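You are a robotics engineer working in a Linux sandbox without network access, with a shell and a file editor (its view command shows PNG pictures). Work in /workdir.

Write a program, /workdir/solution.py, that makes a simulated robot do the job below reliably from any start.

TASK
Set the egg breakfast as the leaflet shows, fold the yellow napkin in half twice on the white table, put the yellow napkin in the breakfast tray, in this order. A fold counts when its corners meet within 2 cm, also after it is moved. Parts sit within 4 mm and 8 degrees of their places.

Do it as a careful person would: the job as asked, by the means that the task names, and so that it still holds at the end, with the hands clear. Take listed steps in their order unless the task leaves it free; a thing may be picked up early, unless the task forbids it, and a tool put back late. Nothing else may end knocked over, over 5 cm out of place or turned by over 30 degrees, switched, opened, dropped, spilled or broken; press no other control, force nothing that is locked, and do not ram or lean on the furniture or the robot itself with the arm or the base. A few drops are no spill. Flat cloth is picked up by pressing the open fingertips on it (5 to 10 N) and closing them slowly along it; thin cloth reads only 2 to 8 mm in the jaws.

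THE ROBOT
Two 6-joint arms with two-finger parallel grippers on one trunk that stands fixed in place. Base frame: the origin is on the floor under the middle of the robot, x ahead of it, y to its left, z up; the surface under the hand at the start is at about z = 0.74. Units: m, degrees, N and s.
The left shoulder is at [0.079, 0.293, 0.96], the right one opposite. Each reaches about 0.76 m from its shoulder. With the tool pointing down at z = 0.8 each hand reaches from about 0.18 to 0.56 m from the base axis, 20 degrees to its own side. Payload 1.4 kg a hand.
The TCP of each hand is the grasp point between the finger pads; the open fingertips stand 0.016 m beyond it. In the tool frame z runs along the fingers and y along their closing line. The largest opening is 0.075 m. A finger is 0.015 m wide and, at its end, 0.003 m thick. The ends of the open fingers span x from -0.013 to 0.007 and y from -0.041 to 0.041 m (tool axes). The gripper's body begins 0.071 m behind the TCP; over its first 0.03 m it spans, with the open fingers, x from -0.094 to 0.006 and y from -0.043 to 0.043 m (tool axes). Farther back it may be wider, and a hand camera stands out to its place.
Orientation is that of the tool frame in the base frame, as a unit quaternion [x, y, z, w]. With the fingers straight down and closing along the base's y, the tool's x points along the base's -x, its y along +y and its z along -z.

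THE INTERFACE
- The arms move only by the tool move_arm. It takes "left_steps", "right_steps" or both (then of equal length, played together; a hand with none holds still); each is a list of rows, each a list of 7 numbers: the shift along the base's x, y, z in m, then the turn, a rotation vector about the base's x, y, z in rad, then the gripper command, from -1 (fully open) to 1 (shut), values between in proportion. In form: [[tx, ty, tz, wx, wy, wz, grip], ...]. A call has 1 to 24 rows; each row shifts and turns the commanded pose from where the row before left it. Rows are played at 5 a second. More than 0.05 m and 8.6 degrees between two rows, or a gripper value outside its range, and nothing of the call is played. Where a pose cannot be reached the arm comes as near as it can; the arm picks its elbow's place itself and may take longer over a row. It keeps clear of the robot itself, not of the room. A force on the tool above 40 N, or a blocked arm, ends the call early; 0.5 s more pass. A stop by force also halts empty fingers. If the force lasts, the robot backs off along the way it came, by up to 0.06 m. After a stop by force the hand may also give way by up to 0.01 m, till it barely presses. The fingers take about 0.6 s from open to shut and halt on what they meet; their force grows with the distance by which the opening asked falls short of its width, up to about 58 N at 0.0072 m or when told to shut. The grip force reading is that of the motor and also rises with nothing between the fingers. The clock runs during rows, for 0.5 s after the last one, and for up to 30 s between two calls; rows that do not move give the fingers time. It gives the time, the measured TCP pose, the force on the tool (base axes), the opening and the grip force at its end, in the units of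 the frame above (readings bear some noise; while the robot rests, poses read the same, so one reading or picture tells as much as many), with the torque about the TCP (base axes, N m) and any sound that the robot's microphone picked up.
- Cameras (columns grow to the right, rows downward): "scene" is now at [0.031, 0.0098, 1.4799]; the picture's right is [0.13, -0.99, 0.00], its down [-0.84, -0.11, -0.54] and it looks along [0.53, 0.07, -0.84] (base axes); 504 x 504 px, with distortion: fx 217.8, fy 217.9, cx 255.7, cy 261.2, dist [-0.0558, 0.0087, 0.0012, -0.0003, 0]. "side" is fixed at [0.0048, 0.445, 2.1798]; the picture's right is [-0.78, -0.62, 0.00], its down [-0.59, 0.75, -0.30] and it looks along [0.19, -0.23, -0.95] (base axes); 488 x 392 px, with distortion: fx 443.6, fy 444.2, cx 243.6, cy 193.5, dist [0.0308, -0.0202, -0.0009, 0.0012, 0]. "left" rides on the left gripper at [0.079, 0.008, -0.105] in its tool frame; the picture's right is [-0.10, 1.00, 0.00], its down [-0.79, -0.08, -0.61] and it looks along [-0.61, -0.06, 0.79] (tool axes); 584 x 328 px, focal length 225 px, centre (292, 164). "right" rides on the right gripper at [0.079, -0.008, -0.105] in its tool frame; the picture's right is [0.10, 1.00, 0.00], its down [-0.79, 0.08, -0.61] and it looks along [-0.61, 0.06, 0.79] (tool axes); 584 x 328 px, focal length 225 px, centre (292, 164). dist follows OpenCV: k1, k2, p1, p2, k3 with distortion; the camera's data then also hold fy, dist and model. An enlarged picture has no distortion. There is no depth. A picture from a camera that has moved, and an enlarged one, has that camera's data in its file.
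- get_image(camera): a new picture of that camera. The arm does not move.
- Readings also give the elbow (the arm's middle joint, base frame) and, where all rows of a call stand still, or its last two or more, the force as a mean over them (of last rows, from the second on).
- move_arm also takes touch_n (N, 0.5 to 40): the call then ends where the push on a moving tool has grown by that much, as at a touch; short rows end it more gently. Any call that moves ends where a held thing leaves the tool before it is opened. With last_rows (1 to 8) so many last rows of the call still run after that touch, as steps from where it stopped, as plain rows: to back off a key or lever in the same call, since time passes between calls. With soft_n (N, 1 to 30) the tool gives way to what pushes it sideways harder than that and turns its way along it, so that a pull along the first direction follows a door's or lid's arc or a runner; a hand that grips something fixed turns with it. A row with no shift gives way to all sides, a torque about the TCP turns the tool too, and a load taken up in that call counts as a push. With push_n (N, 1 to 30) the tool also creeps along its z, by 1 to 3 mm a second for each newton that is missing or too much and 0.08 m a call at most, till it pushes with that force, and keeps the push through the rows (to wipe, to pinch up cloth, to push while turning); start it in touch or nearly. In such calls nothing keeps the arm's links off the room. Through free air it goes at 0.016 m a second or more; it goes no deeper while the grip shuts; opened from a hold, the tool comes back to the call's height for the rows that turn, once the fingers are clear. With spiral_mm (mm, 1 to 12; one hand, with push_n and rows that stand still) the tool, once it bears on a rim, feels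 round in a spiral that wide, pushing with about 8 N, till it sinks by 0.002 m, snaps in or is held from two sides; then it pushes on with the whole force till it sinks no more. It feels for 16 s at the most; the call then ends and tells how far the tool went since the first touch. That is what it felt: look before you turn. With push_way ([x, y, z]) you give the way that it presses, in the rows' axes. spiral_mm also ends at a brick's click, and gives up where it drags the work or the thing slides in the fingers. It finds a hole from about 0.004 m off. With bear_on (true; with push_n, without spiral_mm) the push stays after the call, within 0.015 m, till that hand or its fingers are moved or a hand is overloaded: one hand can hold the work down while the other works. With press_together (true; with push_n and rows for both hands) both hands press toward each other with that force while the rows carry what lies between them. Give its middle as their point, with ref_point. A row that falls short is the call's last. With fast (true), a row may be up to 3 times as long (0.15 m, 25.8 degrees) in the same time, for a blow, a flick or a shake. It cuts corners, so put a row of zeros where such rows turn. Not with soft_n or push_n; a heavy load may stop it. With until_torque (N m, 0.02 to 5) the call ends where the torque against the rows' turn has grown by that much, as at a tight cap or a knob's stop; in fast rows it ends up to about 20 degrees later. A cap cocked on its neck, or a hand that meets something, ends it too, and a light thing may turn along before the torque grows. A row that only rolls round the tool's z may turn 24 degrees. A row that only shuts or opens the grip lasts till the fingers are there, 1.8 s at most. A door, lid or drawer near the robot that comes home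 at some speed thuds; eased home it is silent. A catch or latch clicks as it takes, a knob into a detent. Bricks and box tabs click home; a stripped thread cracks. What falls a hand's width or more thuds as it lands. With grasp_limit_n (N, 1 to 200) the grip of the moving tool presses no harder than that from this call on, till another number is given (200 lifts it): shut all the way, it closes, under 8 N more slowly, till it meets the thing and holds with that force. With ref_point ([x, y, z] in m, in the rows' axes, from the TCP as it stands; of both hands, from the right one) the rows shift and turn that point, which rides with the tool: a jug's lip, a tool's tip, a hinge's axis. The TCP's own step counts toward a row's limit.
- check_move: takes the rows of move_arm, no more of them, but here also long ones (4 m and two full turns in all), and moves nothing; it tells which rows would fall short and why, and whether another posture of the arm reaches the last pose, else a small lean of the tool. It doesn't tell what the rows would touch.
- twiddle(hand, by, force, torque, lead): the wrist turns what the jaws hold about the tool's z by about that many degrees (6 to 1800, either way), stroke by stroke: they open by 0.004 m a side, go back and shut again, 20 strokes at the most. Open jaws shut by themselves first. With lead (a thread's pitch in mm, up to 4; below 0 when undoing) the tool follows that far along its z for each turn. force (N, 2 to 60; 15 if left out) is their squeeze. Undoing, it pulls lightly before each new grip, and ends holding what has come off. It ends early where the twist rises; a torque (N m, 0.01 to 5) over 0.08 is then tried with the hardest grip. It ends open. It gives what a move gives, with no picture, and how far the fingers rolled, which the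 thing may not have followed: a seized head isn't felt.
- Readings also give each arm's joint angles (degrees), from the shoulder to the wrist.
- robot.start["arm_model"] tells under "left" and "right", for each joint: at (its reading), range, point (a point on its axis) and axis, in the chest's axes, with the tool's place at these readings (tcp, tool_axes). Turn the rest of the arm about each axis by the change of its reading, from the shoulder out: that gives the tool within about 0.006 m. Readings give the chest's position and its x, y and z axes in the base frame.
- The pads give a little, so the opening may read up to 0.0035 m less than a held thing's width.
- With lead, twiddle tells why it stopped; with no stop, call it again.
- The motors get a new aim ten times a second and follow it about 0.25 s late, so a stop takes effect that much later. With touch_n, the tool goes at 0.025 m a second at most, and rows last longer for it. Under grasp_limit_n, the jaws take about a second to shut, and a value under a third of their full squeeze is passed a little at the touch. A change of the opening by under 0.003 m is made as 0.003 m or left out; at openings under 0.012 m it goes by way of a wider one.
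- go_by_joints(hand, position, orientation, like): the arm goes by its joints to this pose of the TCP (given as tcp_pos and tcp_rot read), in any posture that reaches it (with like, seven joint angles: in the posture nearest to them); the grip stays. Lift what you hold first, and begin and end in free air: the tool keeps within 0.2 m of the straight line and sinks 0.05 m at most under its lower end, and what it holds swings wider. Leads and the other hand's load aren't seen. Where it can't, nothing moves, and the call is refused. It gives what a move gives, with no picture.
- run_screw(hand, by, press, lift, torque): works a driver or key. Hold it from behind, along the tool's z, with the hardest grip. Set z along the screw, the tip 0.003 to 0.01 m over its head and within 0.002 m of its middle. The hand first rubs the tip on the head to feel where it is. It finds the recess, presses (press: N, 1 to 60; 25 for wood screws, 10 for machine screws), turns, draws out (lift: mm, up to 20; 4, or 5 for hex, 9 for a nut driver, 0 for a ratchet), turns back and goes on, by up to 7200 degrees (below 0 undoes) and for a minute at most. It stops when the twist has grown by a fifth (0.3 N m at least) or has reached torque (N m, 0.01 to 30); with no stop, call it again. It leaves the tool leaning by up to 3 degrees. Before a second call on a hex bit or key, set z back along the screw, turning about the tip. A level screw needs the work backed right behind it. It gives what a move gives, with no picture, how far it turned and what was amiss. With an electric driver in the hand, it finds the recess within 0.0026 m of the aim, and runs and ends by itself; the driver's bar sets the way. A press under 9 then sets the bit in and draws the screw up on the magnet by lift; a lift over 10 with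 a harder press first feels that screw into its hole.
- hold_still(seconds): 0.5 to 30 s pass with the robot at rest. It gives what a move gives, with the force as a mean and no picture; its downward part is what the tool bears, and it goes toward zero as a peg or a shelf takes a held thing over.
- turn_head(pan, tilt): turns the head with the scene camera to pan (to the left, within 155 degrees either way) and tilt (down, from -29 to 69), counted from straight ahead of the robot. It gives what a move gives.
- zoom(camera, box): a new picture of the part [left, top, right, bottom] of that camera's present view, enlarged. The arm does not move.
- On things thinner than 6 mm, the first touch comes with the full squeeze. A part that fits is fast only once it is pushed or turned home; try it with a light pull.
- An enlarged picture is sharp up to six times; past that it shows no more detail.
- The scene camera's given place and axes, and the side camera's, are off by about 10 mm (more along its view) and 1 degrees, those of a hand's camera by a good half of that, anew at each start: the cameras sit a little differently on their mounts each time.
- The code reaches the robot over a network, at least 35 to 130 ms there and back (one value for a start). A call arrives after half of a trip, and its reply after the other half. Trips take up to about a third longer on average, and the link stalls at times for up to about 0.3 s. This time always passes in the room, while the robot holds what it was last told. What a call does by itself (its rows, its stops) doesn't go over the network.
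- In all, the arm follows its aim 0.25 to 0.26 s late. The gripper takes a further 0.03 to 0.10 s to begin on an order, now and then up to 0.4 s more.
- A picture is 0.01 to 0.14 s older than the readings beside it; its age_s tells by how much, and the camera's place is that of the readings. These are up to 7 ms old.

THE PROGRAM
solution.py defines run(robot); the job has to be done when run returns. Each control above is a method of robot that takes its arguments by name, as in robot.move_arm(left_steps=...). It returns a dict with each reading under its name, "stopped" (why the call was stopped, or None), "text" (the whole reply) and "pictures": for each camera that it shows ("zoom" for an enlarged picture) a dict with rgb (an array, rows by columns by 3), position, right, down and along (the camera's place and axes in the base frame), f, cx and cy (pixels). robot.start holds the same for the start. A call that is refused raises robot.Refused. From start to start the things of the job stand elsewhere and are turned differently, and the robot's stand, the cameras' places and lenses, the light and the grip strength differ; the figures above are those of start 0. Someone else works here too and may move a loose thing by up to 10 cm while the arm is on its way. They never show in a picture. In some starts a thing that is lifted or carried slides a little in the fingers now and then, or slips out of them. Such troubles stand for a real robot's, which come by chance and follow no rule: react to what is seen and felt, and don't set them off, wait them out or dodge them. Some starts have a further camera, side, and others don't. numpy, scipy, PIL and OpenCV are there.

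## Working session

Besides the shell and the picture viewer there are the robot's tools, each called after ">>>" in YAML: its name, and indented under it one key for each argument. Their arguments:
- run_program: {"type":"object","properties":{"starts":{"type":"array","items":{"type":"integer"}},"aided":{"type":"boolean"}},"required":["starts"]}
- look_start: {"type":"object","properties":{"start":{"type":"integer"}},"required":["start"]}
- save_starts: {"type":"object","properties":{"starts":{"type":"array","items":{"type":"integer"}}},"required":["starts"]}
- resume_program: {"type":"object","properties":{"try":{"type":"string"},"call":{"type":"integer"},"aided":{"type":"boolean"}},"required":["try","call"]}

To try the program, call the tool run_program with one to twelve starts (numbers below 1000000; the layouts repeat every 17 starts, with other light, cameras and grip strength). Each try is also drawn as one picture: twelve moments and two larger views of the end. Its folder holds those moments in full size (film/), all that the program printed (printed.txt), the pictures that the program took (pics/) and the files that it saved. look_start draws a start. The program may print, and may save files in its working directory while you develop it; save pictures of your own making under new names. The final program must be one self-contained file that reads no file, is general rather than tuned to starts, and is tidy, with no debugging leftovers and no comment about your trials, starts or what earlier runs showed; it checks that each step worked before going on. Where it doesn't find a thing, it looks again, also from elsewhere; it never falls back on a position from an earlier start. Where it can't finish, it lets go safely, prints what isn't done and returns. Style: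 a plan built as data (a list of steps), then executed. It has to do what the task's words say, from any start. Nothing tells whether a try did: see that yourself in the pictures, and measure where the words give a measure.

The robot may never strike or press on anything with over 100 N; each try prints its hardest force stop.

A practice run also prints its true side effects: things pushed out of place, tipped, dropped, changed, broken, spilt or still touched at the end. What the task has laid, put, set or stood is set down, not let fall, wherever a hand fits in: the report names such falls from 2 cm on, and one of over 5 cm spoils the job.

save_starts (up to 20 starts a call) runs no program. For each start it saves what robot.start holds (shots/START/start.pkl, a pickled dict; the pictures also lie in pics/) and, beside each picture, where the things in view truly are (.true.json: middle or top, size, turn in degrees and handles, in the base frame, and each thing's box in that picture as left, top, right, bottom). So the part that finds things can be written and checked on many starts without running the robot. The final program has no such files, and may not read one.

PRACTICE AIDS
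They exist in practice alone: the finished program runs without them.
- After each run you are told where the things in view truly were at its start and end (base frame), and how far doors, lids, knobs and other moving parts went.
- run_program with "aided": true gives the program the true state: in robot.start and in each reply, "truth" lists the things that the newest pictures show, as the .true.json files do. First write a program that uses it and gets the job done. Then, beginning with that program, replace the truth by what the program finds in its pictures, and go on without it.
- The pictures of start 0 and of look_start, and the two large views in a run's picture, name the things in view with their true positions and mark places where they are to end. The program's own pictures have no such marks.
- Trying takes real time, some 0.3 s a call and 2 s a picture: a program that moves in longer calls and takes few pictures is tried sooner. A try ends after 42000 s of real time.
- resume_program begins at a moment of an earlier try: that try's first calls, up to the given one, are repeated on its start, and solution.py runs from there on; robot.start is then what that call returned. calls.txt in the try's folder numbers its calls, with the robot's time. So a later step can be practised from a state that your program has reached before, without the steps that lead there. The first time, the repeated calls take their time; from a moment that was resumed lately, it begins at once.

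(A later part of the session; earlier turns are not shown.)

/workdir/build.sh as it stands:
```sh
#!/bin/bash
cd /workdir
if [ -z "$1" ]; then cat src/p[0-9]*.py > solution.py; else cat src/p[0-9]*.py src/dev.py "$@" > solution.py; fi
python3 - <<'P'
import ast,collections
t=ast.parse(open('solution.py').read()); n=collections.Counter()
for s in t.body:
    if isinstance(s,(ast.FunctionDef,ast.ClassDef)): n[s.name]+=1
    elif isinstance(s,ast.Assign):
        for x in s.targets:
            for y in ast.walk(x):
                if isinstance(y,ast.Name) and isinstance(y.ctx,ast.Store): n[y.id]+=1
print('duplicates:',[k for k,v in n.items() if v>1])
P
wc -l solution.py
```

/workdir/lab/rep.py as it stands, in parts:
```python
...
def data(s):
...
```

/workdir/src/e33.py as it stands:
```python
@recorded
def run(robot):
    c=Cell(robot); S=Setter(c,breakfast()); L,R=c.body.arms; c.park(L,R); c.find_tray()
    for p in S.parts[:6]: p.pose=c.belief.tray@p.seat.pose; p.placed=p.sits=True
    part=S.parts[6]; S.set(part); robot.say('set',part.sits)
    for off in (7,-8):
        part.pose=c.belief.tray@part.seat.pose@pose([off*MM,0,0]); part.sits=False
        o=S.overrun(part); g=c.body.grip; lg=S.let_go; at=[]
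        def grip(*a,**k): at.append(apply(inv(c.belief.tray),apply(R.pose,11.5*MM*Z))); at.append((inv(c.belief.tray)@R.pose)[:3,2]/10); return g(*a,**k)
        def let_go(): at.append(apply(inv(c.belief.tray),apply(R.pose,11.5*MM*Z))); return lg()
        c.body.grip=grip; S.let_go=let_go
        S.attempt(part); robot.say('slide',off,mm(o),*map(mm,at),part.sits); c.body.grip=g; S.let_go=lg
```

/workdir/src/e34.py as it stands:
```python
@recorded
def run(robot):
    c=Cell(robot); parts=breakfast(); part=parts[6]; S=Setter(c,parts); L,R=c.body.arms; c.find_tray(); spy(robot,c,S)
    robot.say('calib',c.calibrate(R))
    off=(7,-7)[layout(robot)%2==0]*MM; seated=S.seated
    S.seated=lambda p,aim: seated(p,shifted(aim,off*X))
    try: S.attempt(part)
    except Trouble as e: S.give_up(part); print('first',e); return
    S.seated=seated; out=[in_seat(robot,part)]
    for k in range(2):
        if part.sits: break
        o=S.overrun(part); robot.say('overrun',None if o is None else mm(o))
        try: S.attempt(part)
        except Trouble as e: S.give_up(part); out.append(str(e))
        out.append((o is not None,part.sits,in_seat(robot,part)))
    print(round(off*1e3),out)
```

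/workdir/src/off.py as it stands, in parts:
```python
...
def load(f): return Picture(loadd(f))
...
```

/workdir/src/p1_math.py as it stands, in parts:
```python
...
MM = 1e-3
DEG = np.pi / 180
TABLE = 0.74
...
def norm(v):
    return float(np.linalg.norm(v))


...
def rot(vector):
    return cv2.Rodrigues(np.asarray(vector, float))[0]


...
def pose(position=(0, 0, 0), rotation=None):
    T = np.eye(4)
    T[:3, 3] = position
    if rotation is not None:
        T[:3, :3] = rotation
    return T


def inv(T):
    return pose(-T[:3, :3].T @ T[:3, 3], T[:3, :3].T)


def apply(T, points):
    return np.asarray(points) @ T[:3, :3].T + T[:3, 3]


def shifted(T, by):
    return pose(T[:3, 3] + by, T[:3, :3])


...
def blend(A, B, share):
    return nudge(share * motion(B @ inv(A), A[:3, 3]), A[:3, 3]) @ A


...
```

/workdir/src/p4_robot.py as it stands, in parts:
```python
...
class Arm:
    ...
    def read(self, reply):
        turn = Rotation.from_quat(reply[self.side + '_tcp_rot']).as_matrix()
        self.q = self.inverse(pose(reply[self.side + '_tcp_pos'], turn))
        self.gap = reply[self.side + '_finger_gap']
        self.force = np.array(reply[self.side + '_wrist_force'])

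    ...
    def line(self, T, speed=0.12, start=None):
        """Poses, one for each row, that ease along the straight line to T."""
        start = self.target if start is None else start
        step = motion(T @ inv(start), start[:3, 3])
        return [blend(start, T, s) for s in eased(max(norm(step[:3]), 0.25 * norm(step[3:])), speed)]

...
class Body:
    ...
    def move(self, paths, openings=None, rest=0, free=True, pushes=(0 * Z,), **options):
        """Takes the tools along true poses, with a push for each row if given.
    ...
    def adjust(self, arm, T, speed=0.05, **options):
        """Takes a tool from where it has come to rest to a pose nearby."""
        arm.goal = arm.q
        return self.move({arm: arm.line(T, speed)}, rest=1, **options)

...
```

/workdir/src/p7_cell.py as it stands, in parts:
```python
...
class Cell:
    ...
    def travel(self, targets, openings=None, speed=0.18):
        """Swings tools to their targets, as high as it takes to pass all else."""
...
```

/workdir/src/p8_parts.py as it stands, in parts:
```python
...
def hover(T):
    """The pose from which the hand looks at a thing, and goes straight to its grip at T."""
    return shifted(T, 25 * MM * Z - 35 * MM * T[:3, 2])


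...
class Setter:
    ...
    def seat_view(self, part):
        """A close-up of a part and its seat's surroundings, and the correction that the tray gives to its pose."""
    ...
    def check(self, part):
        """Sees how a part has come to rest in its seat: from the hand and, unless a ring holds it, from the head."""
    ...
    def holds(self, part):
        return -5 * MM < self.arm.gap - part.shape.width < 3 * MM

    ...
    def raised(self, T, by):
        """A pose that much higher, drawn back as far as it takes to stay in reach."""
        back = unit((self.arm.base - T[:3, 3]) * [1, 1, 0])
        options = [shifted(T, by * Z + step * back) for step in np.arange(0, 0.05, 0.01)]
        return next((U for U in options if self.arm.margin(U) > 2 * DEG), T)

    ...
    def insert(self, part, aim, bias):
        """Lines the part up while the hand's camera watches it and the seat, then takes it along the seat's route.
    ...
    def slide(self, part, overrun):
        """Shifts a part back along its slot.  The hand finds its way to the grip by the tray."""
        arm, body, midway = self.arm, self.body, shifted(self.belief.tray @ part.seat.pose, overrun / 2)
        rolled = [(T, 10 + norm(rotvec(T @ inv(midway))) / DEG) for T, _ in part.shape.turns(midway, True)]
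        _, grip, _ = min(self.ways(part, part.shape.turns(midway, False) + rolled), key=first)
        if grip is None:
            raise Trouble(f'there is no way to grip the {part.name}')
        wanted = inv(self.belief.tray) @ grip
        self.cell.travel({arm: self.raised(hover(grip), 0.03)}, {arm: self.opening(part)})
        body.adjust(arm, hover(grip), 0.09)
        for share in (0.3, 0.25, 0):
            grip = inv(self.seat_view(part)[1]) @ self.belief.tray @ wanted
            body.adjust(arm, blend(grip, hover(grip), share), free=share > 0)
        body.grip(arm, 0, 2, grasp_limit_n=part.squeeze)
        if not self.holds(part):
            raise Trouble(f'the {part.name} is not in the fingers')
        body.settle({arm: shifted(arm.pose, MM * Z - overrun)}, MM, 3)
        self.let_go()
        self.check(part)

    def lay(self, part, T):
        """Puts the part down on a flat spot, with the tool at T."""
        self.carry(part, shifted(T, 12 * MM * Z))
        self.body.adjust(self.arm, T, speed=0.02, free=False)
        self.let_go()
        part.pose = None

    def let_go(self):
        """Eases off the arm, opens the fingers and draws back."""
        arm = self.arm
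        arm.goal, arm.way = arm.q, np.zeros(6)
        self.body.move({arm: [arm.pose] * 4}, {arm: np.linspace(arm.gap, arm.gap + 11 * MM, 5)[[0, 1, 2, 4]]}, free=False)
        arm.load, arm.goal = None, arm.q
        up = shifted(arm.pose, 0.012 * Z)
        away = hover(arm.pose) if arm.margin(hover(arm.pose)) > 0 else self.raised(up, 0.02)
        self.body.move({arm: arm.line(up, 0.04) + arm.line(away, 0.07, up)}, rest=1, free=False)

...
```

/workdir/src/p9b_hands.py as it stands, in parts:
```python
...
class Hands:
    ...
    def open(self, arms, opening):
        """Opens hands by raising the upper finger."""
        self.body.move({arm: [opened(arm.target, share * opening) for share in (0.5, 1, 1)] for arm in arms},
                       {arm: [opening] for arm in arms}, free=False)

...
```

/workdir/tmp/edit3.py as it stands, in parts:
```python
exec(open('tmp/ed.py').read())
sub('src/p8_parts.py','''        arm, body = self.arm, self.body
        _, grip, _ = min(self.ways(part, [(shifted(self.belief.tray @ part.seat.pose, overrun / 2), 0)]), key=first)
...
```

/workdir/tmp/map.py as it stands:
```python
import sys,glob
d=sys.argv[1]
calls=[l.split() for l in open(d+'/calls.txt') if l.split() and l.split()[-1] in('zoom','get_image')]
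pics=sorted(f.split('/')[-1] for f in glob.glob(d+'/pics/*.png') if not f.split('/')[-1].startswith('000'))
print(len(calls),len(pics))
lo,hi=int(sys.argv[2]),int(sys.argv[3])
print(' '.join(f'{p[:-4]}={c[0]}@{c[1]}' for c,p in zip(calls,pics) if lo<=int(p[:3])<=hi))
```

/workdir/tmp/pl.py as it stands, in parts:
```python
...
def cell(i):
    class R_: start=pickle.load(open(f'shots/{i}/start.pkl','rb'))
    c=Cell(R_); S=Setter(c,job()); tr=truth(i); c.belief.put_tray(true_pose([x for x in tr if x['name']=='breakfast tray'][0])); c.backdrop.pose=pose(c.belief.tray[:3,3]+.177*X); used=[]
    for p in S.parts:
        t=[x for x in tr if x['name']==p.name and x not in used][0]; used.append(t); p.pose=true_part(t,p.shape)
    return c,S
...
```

```bash
cd /workdir; cat > tmp/sl.py <<'P'
import sys; sys.path.insert(0,'/workdir/src')
from off import *
for s in sys.argv[2:]:
    d=f'runs/{sys.argv[1]}_start{s}'; log=pickle.load(open(d+'/log.pkl','rb')); data=pickle.load(open(d+'/data.pkl','rb'))
    print('==',s)
    truth={}; on=False
    k0=[int(l[1:].split()[0]) for l in open(d+'/log.txt') if 'overrun' in l][0]
    for k,(name,args,r) in enumerate(log):
        for t in r.get('truth',[]): 
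            if t['name']!='breakfast tray' or 'centre' in t: truth[t['name']]=t
        if k0<k<k0+20 and name=='move_arm' and 'right_steps' in args:
            T=pose(r['right_tcp_pos'],Rotation.from_quat(r['right_tcp_rot']).as_matrix()); tr=truth['breakfast tray']; TT=pose([*tr['centre'][:2],TABLE],rot(tr['yaw']*DEG*Z))
            U=inv(TT)@T; sp=truth['wooden egg spoon']
            print(k,'read tip',(apply(U,11.5*MM*Z)*1e3).round(1),'z',U[:3,2].round(2),'x',U[:3,0].round(1),'gap',r['right_finger_gap'],'F',r['right_wrist_force'],'spoon',(apply(inv(TT),sp['centre'])*1e3).round(0),sp['tilt'],'tray',tr['centre'][:2],r['stopped'])
    for e in data:
        if k0<e['call']<k0+12 and e['hand']: print('   pic',e['call'],'believed tip',(apply(inv(e['tray'])@e['tool'],11.5*MM*Z)*1e3).round(1))
P
python3 tmp/sl.py 046 379 366 377 374; for s in 379 366 377; do python3 tmp/map.py runs/046_start$s 40 70; done
```

```text
== 379
44 read tip [ 19.5  65.7 103.6] z [-0.38 -0.04 -0.92] x [ 0.9 -0.1 -0.4] gap 0.0237 F [-5.6, -0.9, -0.4] spoon [ 7. 79. 19.] 0 tray [0.478, -0.115] None
45 read tip [24.6 75.8 75.7] z [-0.38 -0.04 -0.92] x [ 0.9 -0.1 -0.4] gap 0.0237 F [-7.7, -0.4, 0.3] spoon [ 7. 79. 19.] 0 tray [0.478, -0.115] None
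48 read tip [ 8.4 81.9 34.5] z [-0.38 -0.03 -0.92] x [ 0.9 -0.1 -0.4] gap 0.0237 F [-2.4, -0.7, 0.7] spoon [ 7. 79. 19.] 0 tray [0.478, -0.115] None
51 read tip [ 5.6 83.1 31. ] z [-0.39 -0.03 -0.92] x [ 0.9 -0.1 -0.4] gap 0.0237 F [-0.3, 0.5, 0.1] spoon [ 7. 79. 19.] 0 tray [0.478, -0.115] None
54 read tip [ 4.8 75.9 11.8] z [-0.39 -0.06 -0.92] x [ 0.9 -0.1 -0.4] gap 0.0237 F [-3.1, -1.8, 2.4] spoon [ 7. 79. 19.] 0 tray [0.478, -0.115] None
55 read tip [ 3.3 78.4 12. ] z [-0.39 -0.06 -0.92] x [ 0.9 -0.1 -0.4] gap 0.0092 F [-4.3, -1.6, 2.4] spoon [ 6. 79. 20.] 0 tray [0.478, -0.115] None
56 read tip [ 0.3 78.3 12.4] z [-0.39 -0.06 -0.92] x [ 0.9 -0.1 -0.4] gap 0.0092 F [3.1, -1.3, 1.3] spoon [ 3. 78. 20.] 1 tray [0.478, -0.115] None
57 read tip [-1.1 78.9 12.4] z [-0.39 -0.05 -0.92] x [ 0.9 -0.1 -0.4] gap 0.0092 F [-3.4, -2.1, 0.4] spoon [ 2. 78. 20.] 0 tray [0.478, -0.115] None
58 read tip [-4.  78.8 12.4] z [-0.39 -0.06 -0.92] x [ 0.9 -0.1 -0.4] gap 0.0092 F [3.1, 0.8, 0.3] spoon [-1. 78. 20.] 0 tray [0.478, -0.115] None
59 read tip [-4.6 80.7 12.5] z [-0.39 -0.06 -0.92] x [ 0.9 -0.1 -0.4] gap 0.0202 F [5.8, 1.6, 1.9] spoon [-1. 80. 19.] 0 tray [0.478, -0.115] None
60 read tip [ 0.4 77.3 46.1] z [-0.4  -0.05 -0.92] x [ 0.9 -0.1 -0.4] gap 0.0202 F [-14.4, -4.4, 0.3] spoon [ 1. 61. 15.] 139 tray [0.475, -0.115] None
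   pic 46 believed tip [19.9 77.3 77.9]
   pic 47 believed tip [19.9 77.3 77.9]
   pic 49 believed tip [ 7.  82.8 36.9]
   pic 50 believed tip [ 7.  82.8 36.9]
   pic 52 believed tip [ 5.  83.6 33.8]
   pic 53 believed tip [ 5.  83.6 33.8]
== 366
39 read tip [  3.3  68.4 109.7] z [-0.24  0.28 -0.93] x [ 1.   0.  -0.2] gap 0.0242 F [-8.5, -1.8, -0.2] spoon [ 8. 78. 19.] 0 tray [0.526, -0.123] None
40 read tip [ 9.2 65.9 79.8] z [-0.24  0.27 -0.93] x [ 1.   0.  -0.2] gap 0.0242 F [0.8, 0.9, 1.7] spoon [ 8. 78. 19.] 0 tray [0.526, -0.123] None
43 read tip [ 1.8 73.3 39.1] z [-0.25  0.28 -0.93] x [ 1.   0.  -0.3] gap 0.0242 F [-5.1, -1.6, 0.7] spoon [ 8. 78. 19.] 0 tray [0.526, -0.123] None
46 read tip [ 2.1 75.6 34.4] z [-0.24  0.28 -0.93] x [ 1.   0.  -0.2] gap 0.0242 F [-2.8, -1.2, 0.0] spoon [ 8. 78. 19.] 0 tray [0.526, -0.123] None
49 read tip [-0.3 79.2 24.7] z [-0.25  0.29 -0.93] x [ 1.   0.  -0.3] gap 0.0242 F [-6.3, -2.6, 1.9] spoon [ 8. 78. 19.] 0 tray [0.526, -0.123] None
50 read tip [-2.  78.9 23.2] z [-0.25  0.28 -0.93] x [ 1.   0.  -0.3] gap 0.0094 F [4.7, 0.4, 0.6] spoon [ 6. 78. 23.] 12 tray [0.527, -0.123] None
51 read tip [-7.9 79.  22.7] z [-0.25  0.28 -0.93] x [ 1.   0.  -0.3] gap 0.0094 F [-8.7, -4.0, 0.4] spoon [ 1. 78. 23.] 12 tray [0.527, -0.123] None
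52 read tip [-9.6 79.1 25.7] z [-0.25  0.29 -0.92] x [ 1.   0.  -0.3] gap 0.0094 F [10.6, 2.6, -1.5] spoon [-1. 78. 24.] 12 tray [0.527, -0.123] None
53 read tip [-11.1  81.1  28.3] z [-0.26  0.29 -0.92] x [ 1.   0.  -0.3] gap 0.0094 F [-7.5, -2.2, 0.9] spoon [-3. 81. 28.] 13 tray [0.527, -0.123] None
54 read tip [-10.2  81.8  29. ] z [-0.26  0.29 -0.92] x [ 1.   0.  -0.3] gap 0.0204 F [0.2, -1.1, -0.3] spoon [-3. 77. 21.] 90 tray [0.527, -0.123] None
55 read tip [-0.9 73.7 87.5] z [-0.25  0.29 -0.92] x [ 1.   0.  -0.3] gap 0.0204 F [10.5, 3.9, -0.6] spoon [-3. 77. 21.] 90 tray [0.527, -0.123] None
   pic 41 believed tip [ 9.7 65.8 77. ]
   pic 42 believed tip [ 9.7 65.8 77. ]
   pic 44 believed tip [ 5.9 74.2 36.2]
   pic 45 believed tip [ 5.9 74.2 36.2]
   pic 47 believed tip [ 5.6 76.5 31.6]
   pic 48 believed tip [ 5.6 76.5 31.6]
== 377
38 read tip [  7.7  67.3 101.8] z [-0.17  0.23 -0.96] x [ 1.   0.  -0.2] gap 0.0241 F [-0.9, -0.7, 0.4] spoon [11. 79. 19.] 0 tray [0.502, -0.083] None
39 read tip [10.3 68.4 75.8] z [-0.17  0.23 -0.96] x [ 1.   0.1 -0.2] gap 0.0241 F [0.9, 2.3, 1.8] spoon [11. 79. 19.] 0 tray [0.502, -0.083] None
42 read tip [ 4.3 73.  31.5] z [-0.17  0.23 -0.96] x [ 1.   0.  -0.2] gap 0.0241 F [-5.0, -2.0, 1.3] spoon [11. 79. 19.] 0 tray [0.502, -0.083] None
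45 read tip [ 1.5 80.1 35.8] z [-0.18  0.26 -0.95] x [ 1.   0.1 -0.2] gap 0.0241 F [11.9, 6.3, -2.4] spoon [11. 79. 19.] 0 tray [0.502, -0.083] None
48 read tip [-2.6 87.7 33.8] z [-0.19  0.28 -0.94] x [ 1.   0.1 -0.2] gap 0.0241 F [-8.7, -4.7, 2.6] spoon [11. 79. 19.] 0 tray [0.502, -0.083] None
49 read tip [-4.3 90.1 31.5] z [-0.19  0.29 -0.94] x [ 1.   0.1 -0.2] gap 0.0 F [0.2, 0.6, 1.2] spoon [11. 80. 19.] 0 tray [0.502, -0.083] None
50 read tip [-4.1 92.4 33.4] z [-0.19  0.29 -0.94] x [ 1.   0.1 -0.2] gap 0.0109 F [3.6, 1.2, -0.2] spoon [11. 80. 19.] 0 tray [0.502, -0.083] None
51 read tip [ 6.5 82.4 90.7] z [-0.19  0.3  -0.94] x [ 1.   0.  -0.2] gap 0.0109 F [7.8, 4.2, 0.4] spoon [11. 80. 19.] 0 tray [0.502, -0.083] None
52 read tip [  6.3  85.5 113.8] z [-0.2   0.31 -0.93] x [ 1.   0.1 -0.2] gap 0.0109 F [2.7, 2.4, -2.6] spoon [11. 80. 19.] 0 tray [0.502, -0.083] None
53 read tip [ 405.9 -122.4  193.1] z [ 0.08  0.15 -0.98] x [ 0.  -1.  -0.2] gap 0.0109 F [8.9, -4.3, 2.5] spoon [11. 80. 19.] 0 tray [0.502, -0.083] None
54 read tip [ 445.4 -419.1  255.3] z [ 0.05 -0.03 -1.  ] x [-1.  -0.2 -0. ] gap 0.0109 F [1.8, -4.6, 1.1] spoon [11. 80. 19.] 0 tray [0.502, -0.083] None
   pic 40 believed tip [11.5 66.3 75.4]
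   pic 41 believed tip [11.5 66.3 75.4]
   pic 43 believed tip [ 8.6 71.9 31.3]
   pic 44 believed tip [ 8.6 71.9 31.3]
   pic 46 believed tip [ 6.  79.  35.7]
   pic 47 believed tip [ 6.  79.  35.7]
== 374
38 read tip [  4.8  74.3 104.1] z [-0.41  0.03 -0.91] x [ 0.9 -0.  -0.4] gap 0.0241 F [-8.9, -4.2, -1.0] spoon [-6. 79. 20.] 1 tray [0.458, -0.02] None
39 read tip [ 5.4 74.6 71.6] z [-0.4   0.04 -0.92] x [ 0.9 -0.  -0.4] gap 0.0241 F [2.5, 0.8, 0.8] spoon [-6. 79. 20.] 1 tray [0.458, -0.02] None
42 read tip [-5.4 76.2 39.3] z [-0.41  0.03 -0.91] x [ 0.9 -0.  -0.4] gap 0.0241 F [-9.3, -5.6, 0.4] spoon [-6. 79. 20.] 1 tray [0.458, -0.02] None
45 read tip [-10.   78.6  36.1] z [-0.43  0.04 -0.9 ] x [ 0.9 -0.  -0.4] gap 0.0241 F [1.2, -0.7, 1.6] spoon [-6. 79. 20.] 1 tray [0.458, -0.02] None
48 read tip [-12.5  77.1  18.9] z [-0.43  0.03 -0.9 ] x [ 0.9 -0.  -0.4] gap 0.0241 F [-1.9, -1.5, 1.5] spoon [-6. 79. 20.] 1 tray [0.458, -0.02] None
49 read tip [-14.5  75.7  18.4] z [-0.43  0.02 -0.9 ] x [ 0.9 -0.  -0.4] gap 0.0092 F [-9.2, -4.7, 0.4] spoon [-6. 80. 20.] 1 tray [0.458, -0.02] None
50 read tip [-8.1 77.5 19.3] z [-0.43  0.03 -0.9 ] x [ 0.9 -0.  -0.4] gap 0.0092 F [11.0, 5.3, -1.2] spoon [-2. 79. 20.] 1 tray [0.458, -0.02] None
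51 read tip [-4.5 77.8 18.4] z [-0.43  0.03 -0.9 ] x [ 0.9 -0.  -0.4] gap 0.0092 F [-1.3, 0.4, 1.0] spoon [ 1. 80. 20.] 1 tray [0.458, -0.02] None
52 read tip [-3.9 77.2 18.7] z [-0.42  0.02 -0.9 ] x [ 0.9 -0.  -0.4] gap 0.0202 F [-2.6, -0.7, 0.4] spoon [ 1. 80. 20.] 0 tray [0.458, -0.02] None
53 read tip [15.6 76.8 71.2] z [-0.42  0.01 -0.91] x [ 0.9 -0.  -0.4] gap 0.0202 F [-1.1, 0.5, -2.8] spoon [ 1. 80. 20.] 0 tray [0.458, -0.02] None
56 read tip [ 15.9  77.8 108.3] z [-0.42  0.02 -0.91] x [ 0.9 -0.  -0.4] gap 0.0202 F [5.9, 3.4, -2.1] spoon [ 1. 80. 20.] 0 tray [0.458, -0.02] None
   pic 40 believed tip [10.5 77.1 70.1]
   pic 41 believed tip [10.5 77.1 70.1]
   pic 43 believed tip [ 0.6 78.6 37.8]
   pic 44 believed tip [ 0.6 78.6 37.8]
   pic 46 believed tip [-3.8 80.8 34.8]
   pic 47 believed tip [-3.8 80.8 34.8]
36 36
042_right=33@62.6 043_zoom=34@62.8 048_right=38@70.0 049_zoom=39@70.1 054_zoom=43@80.1 058_right=46@87.2 059_zoom=47@87.3 061_right=49@89.5 062_zoom=50@89.6 065_right=52@91.0 066_zoom=53@91.1
26 26
041_right=33@67.0 042_zoom=34@67.0 048_zoom=38@76.3 052_right=41@83.4 053_zoom=42@83.4 055_right=44@85.5 056_zoom=45@85.6 058_right=47@86.7 059_zoom=48@86.8 069_right=56@96.6 070_zoom=57@96.7
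28 28
041_right=32@67.1 042_zoom=33@67.2 048_zoom=37@77.2 052_right=40@84.9 053_zoom=41@85.0 055_right=43@87.2 056_zoom=44@87.4 059_right=46@89.0 060_zoom=47@89.2 070_zoom=55@106.2
```

```bash
cd /workdir; python3 - <<'P'
import re
s=open('src/p8_parts.py').read()
a=s.index("        wanted = inv(self.belief.tray) @ grip\n"); b=s.index("    def lay(self, part, T):")
s=s[:a]+'''        wanted, room = inv(self.belief.tray) @ grip, 21 * MM
        self.cell.travel({arm: self.raised(hover(grip), 0.03)}, {arm: part.shape.width + room})
        body.adjust(arm, hover(grip), 0.09)
        for share in (0.35, 0):
            grip = inv(self.seat_view(part)[1]) @ self.belief.tray @ wanted
            for k in range(3):
                body.adjust(arm, blend(grip, hover(grip), share), free=share > 0)
                if norm(blend(grip, hover(grip), share)[:3, 3] - arm.pose[:3, 3]) < (2.5 + k) * MM:
                    break
        body.grip(arm, 0, 2, grasp_limit_n=part.squeeze)
        if self.holds(part):
            arm.goal = arm.q
            body.move({arm: arm.line(shifted(arm.pose, -overrun), 0.02)}, rest=1, free=False, pushes=[-1.2 * Z])
        self.let_go(room)
        self.check(part)

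'''+s[b:]
s=s.replace('''    def let_go(self):
        """Eases off the arm, opens the fingers and draws back."""''','''    def let_go(self, room=11 * MM):
        """Eases off the arm, opens the fingers by some room and draws back."""''').replace("np.linspace(arm.gap, arm.gap + 11 * MM, 5)","np.linspace(arm.gap, arm.gap + room, 5)")
open('src/p8_parts.py','w').write(s)
P
sed -i 's/def let_go(): at/def let_go(*a): at/; s/return lg()/return lg(*a)/' src/e33.py; sed -i 's/for k in range(2):/for k in range(3):/' src/e34.py
N=300 python3 tmp/fakep.py src/e33.py 5; ./build.sh src/x_parts.py src/e34.py
```

```text
5 [28 t=40 r=4] set True
[46 t=64 r=7] slide 7 [ 0. -7.  0.] [ 2.6 78.8 18.9] [-40.7  -0.  -91.3] [-4.5 78.7 18.9] True
[64 t=88 r=9] slide -8 [-0.  8. -0.] [-4.9 78.8 18.9] [-40.7  -0.  -91.4] [ 3.2 78.8 18.9] True

duplicates: ['run']
3028 solution.py
```

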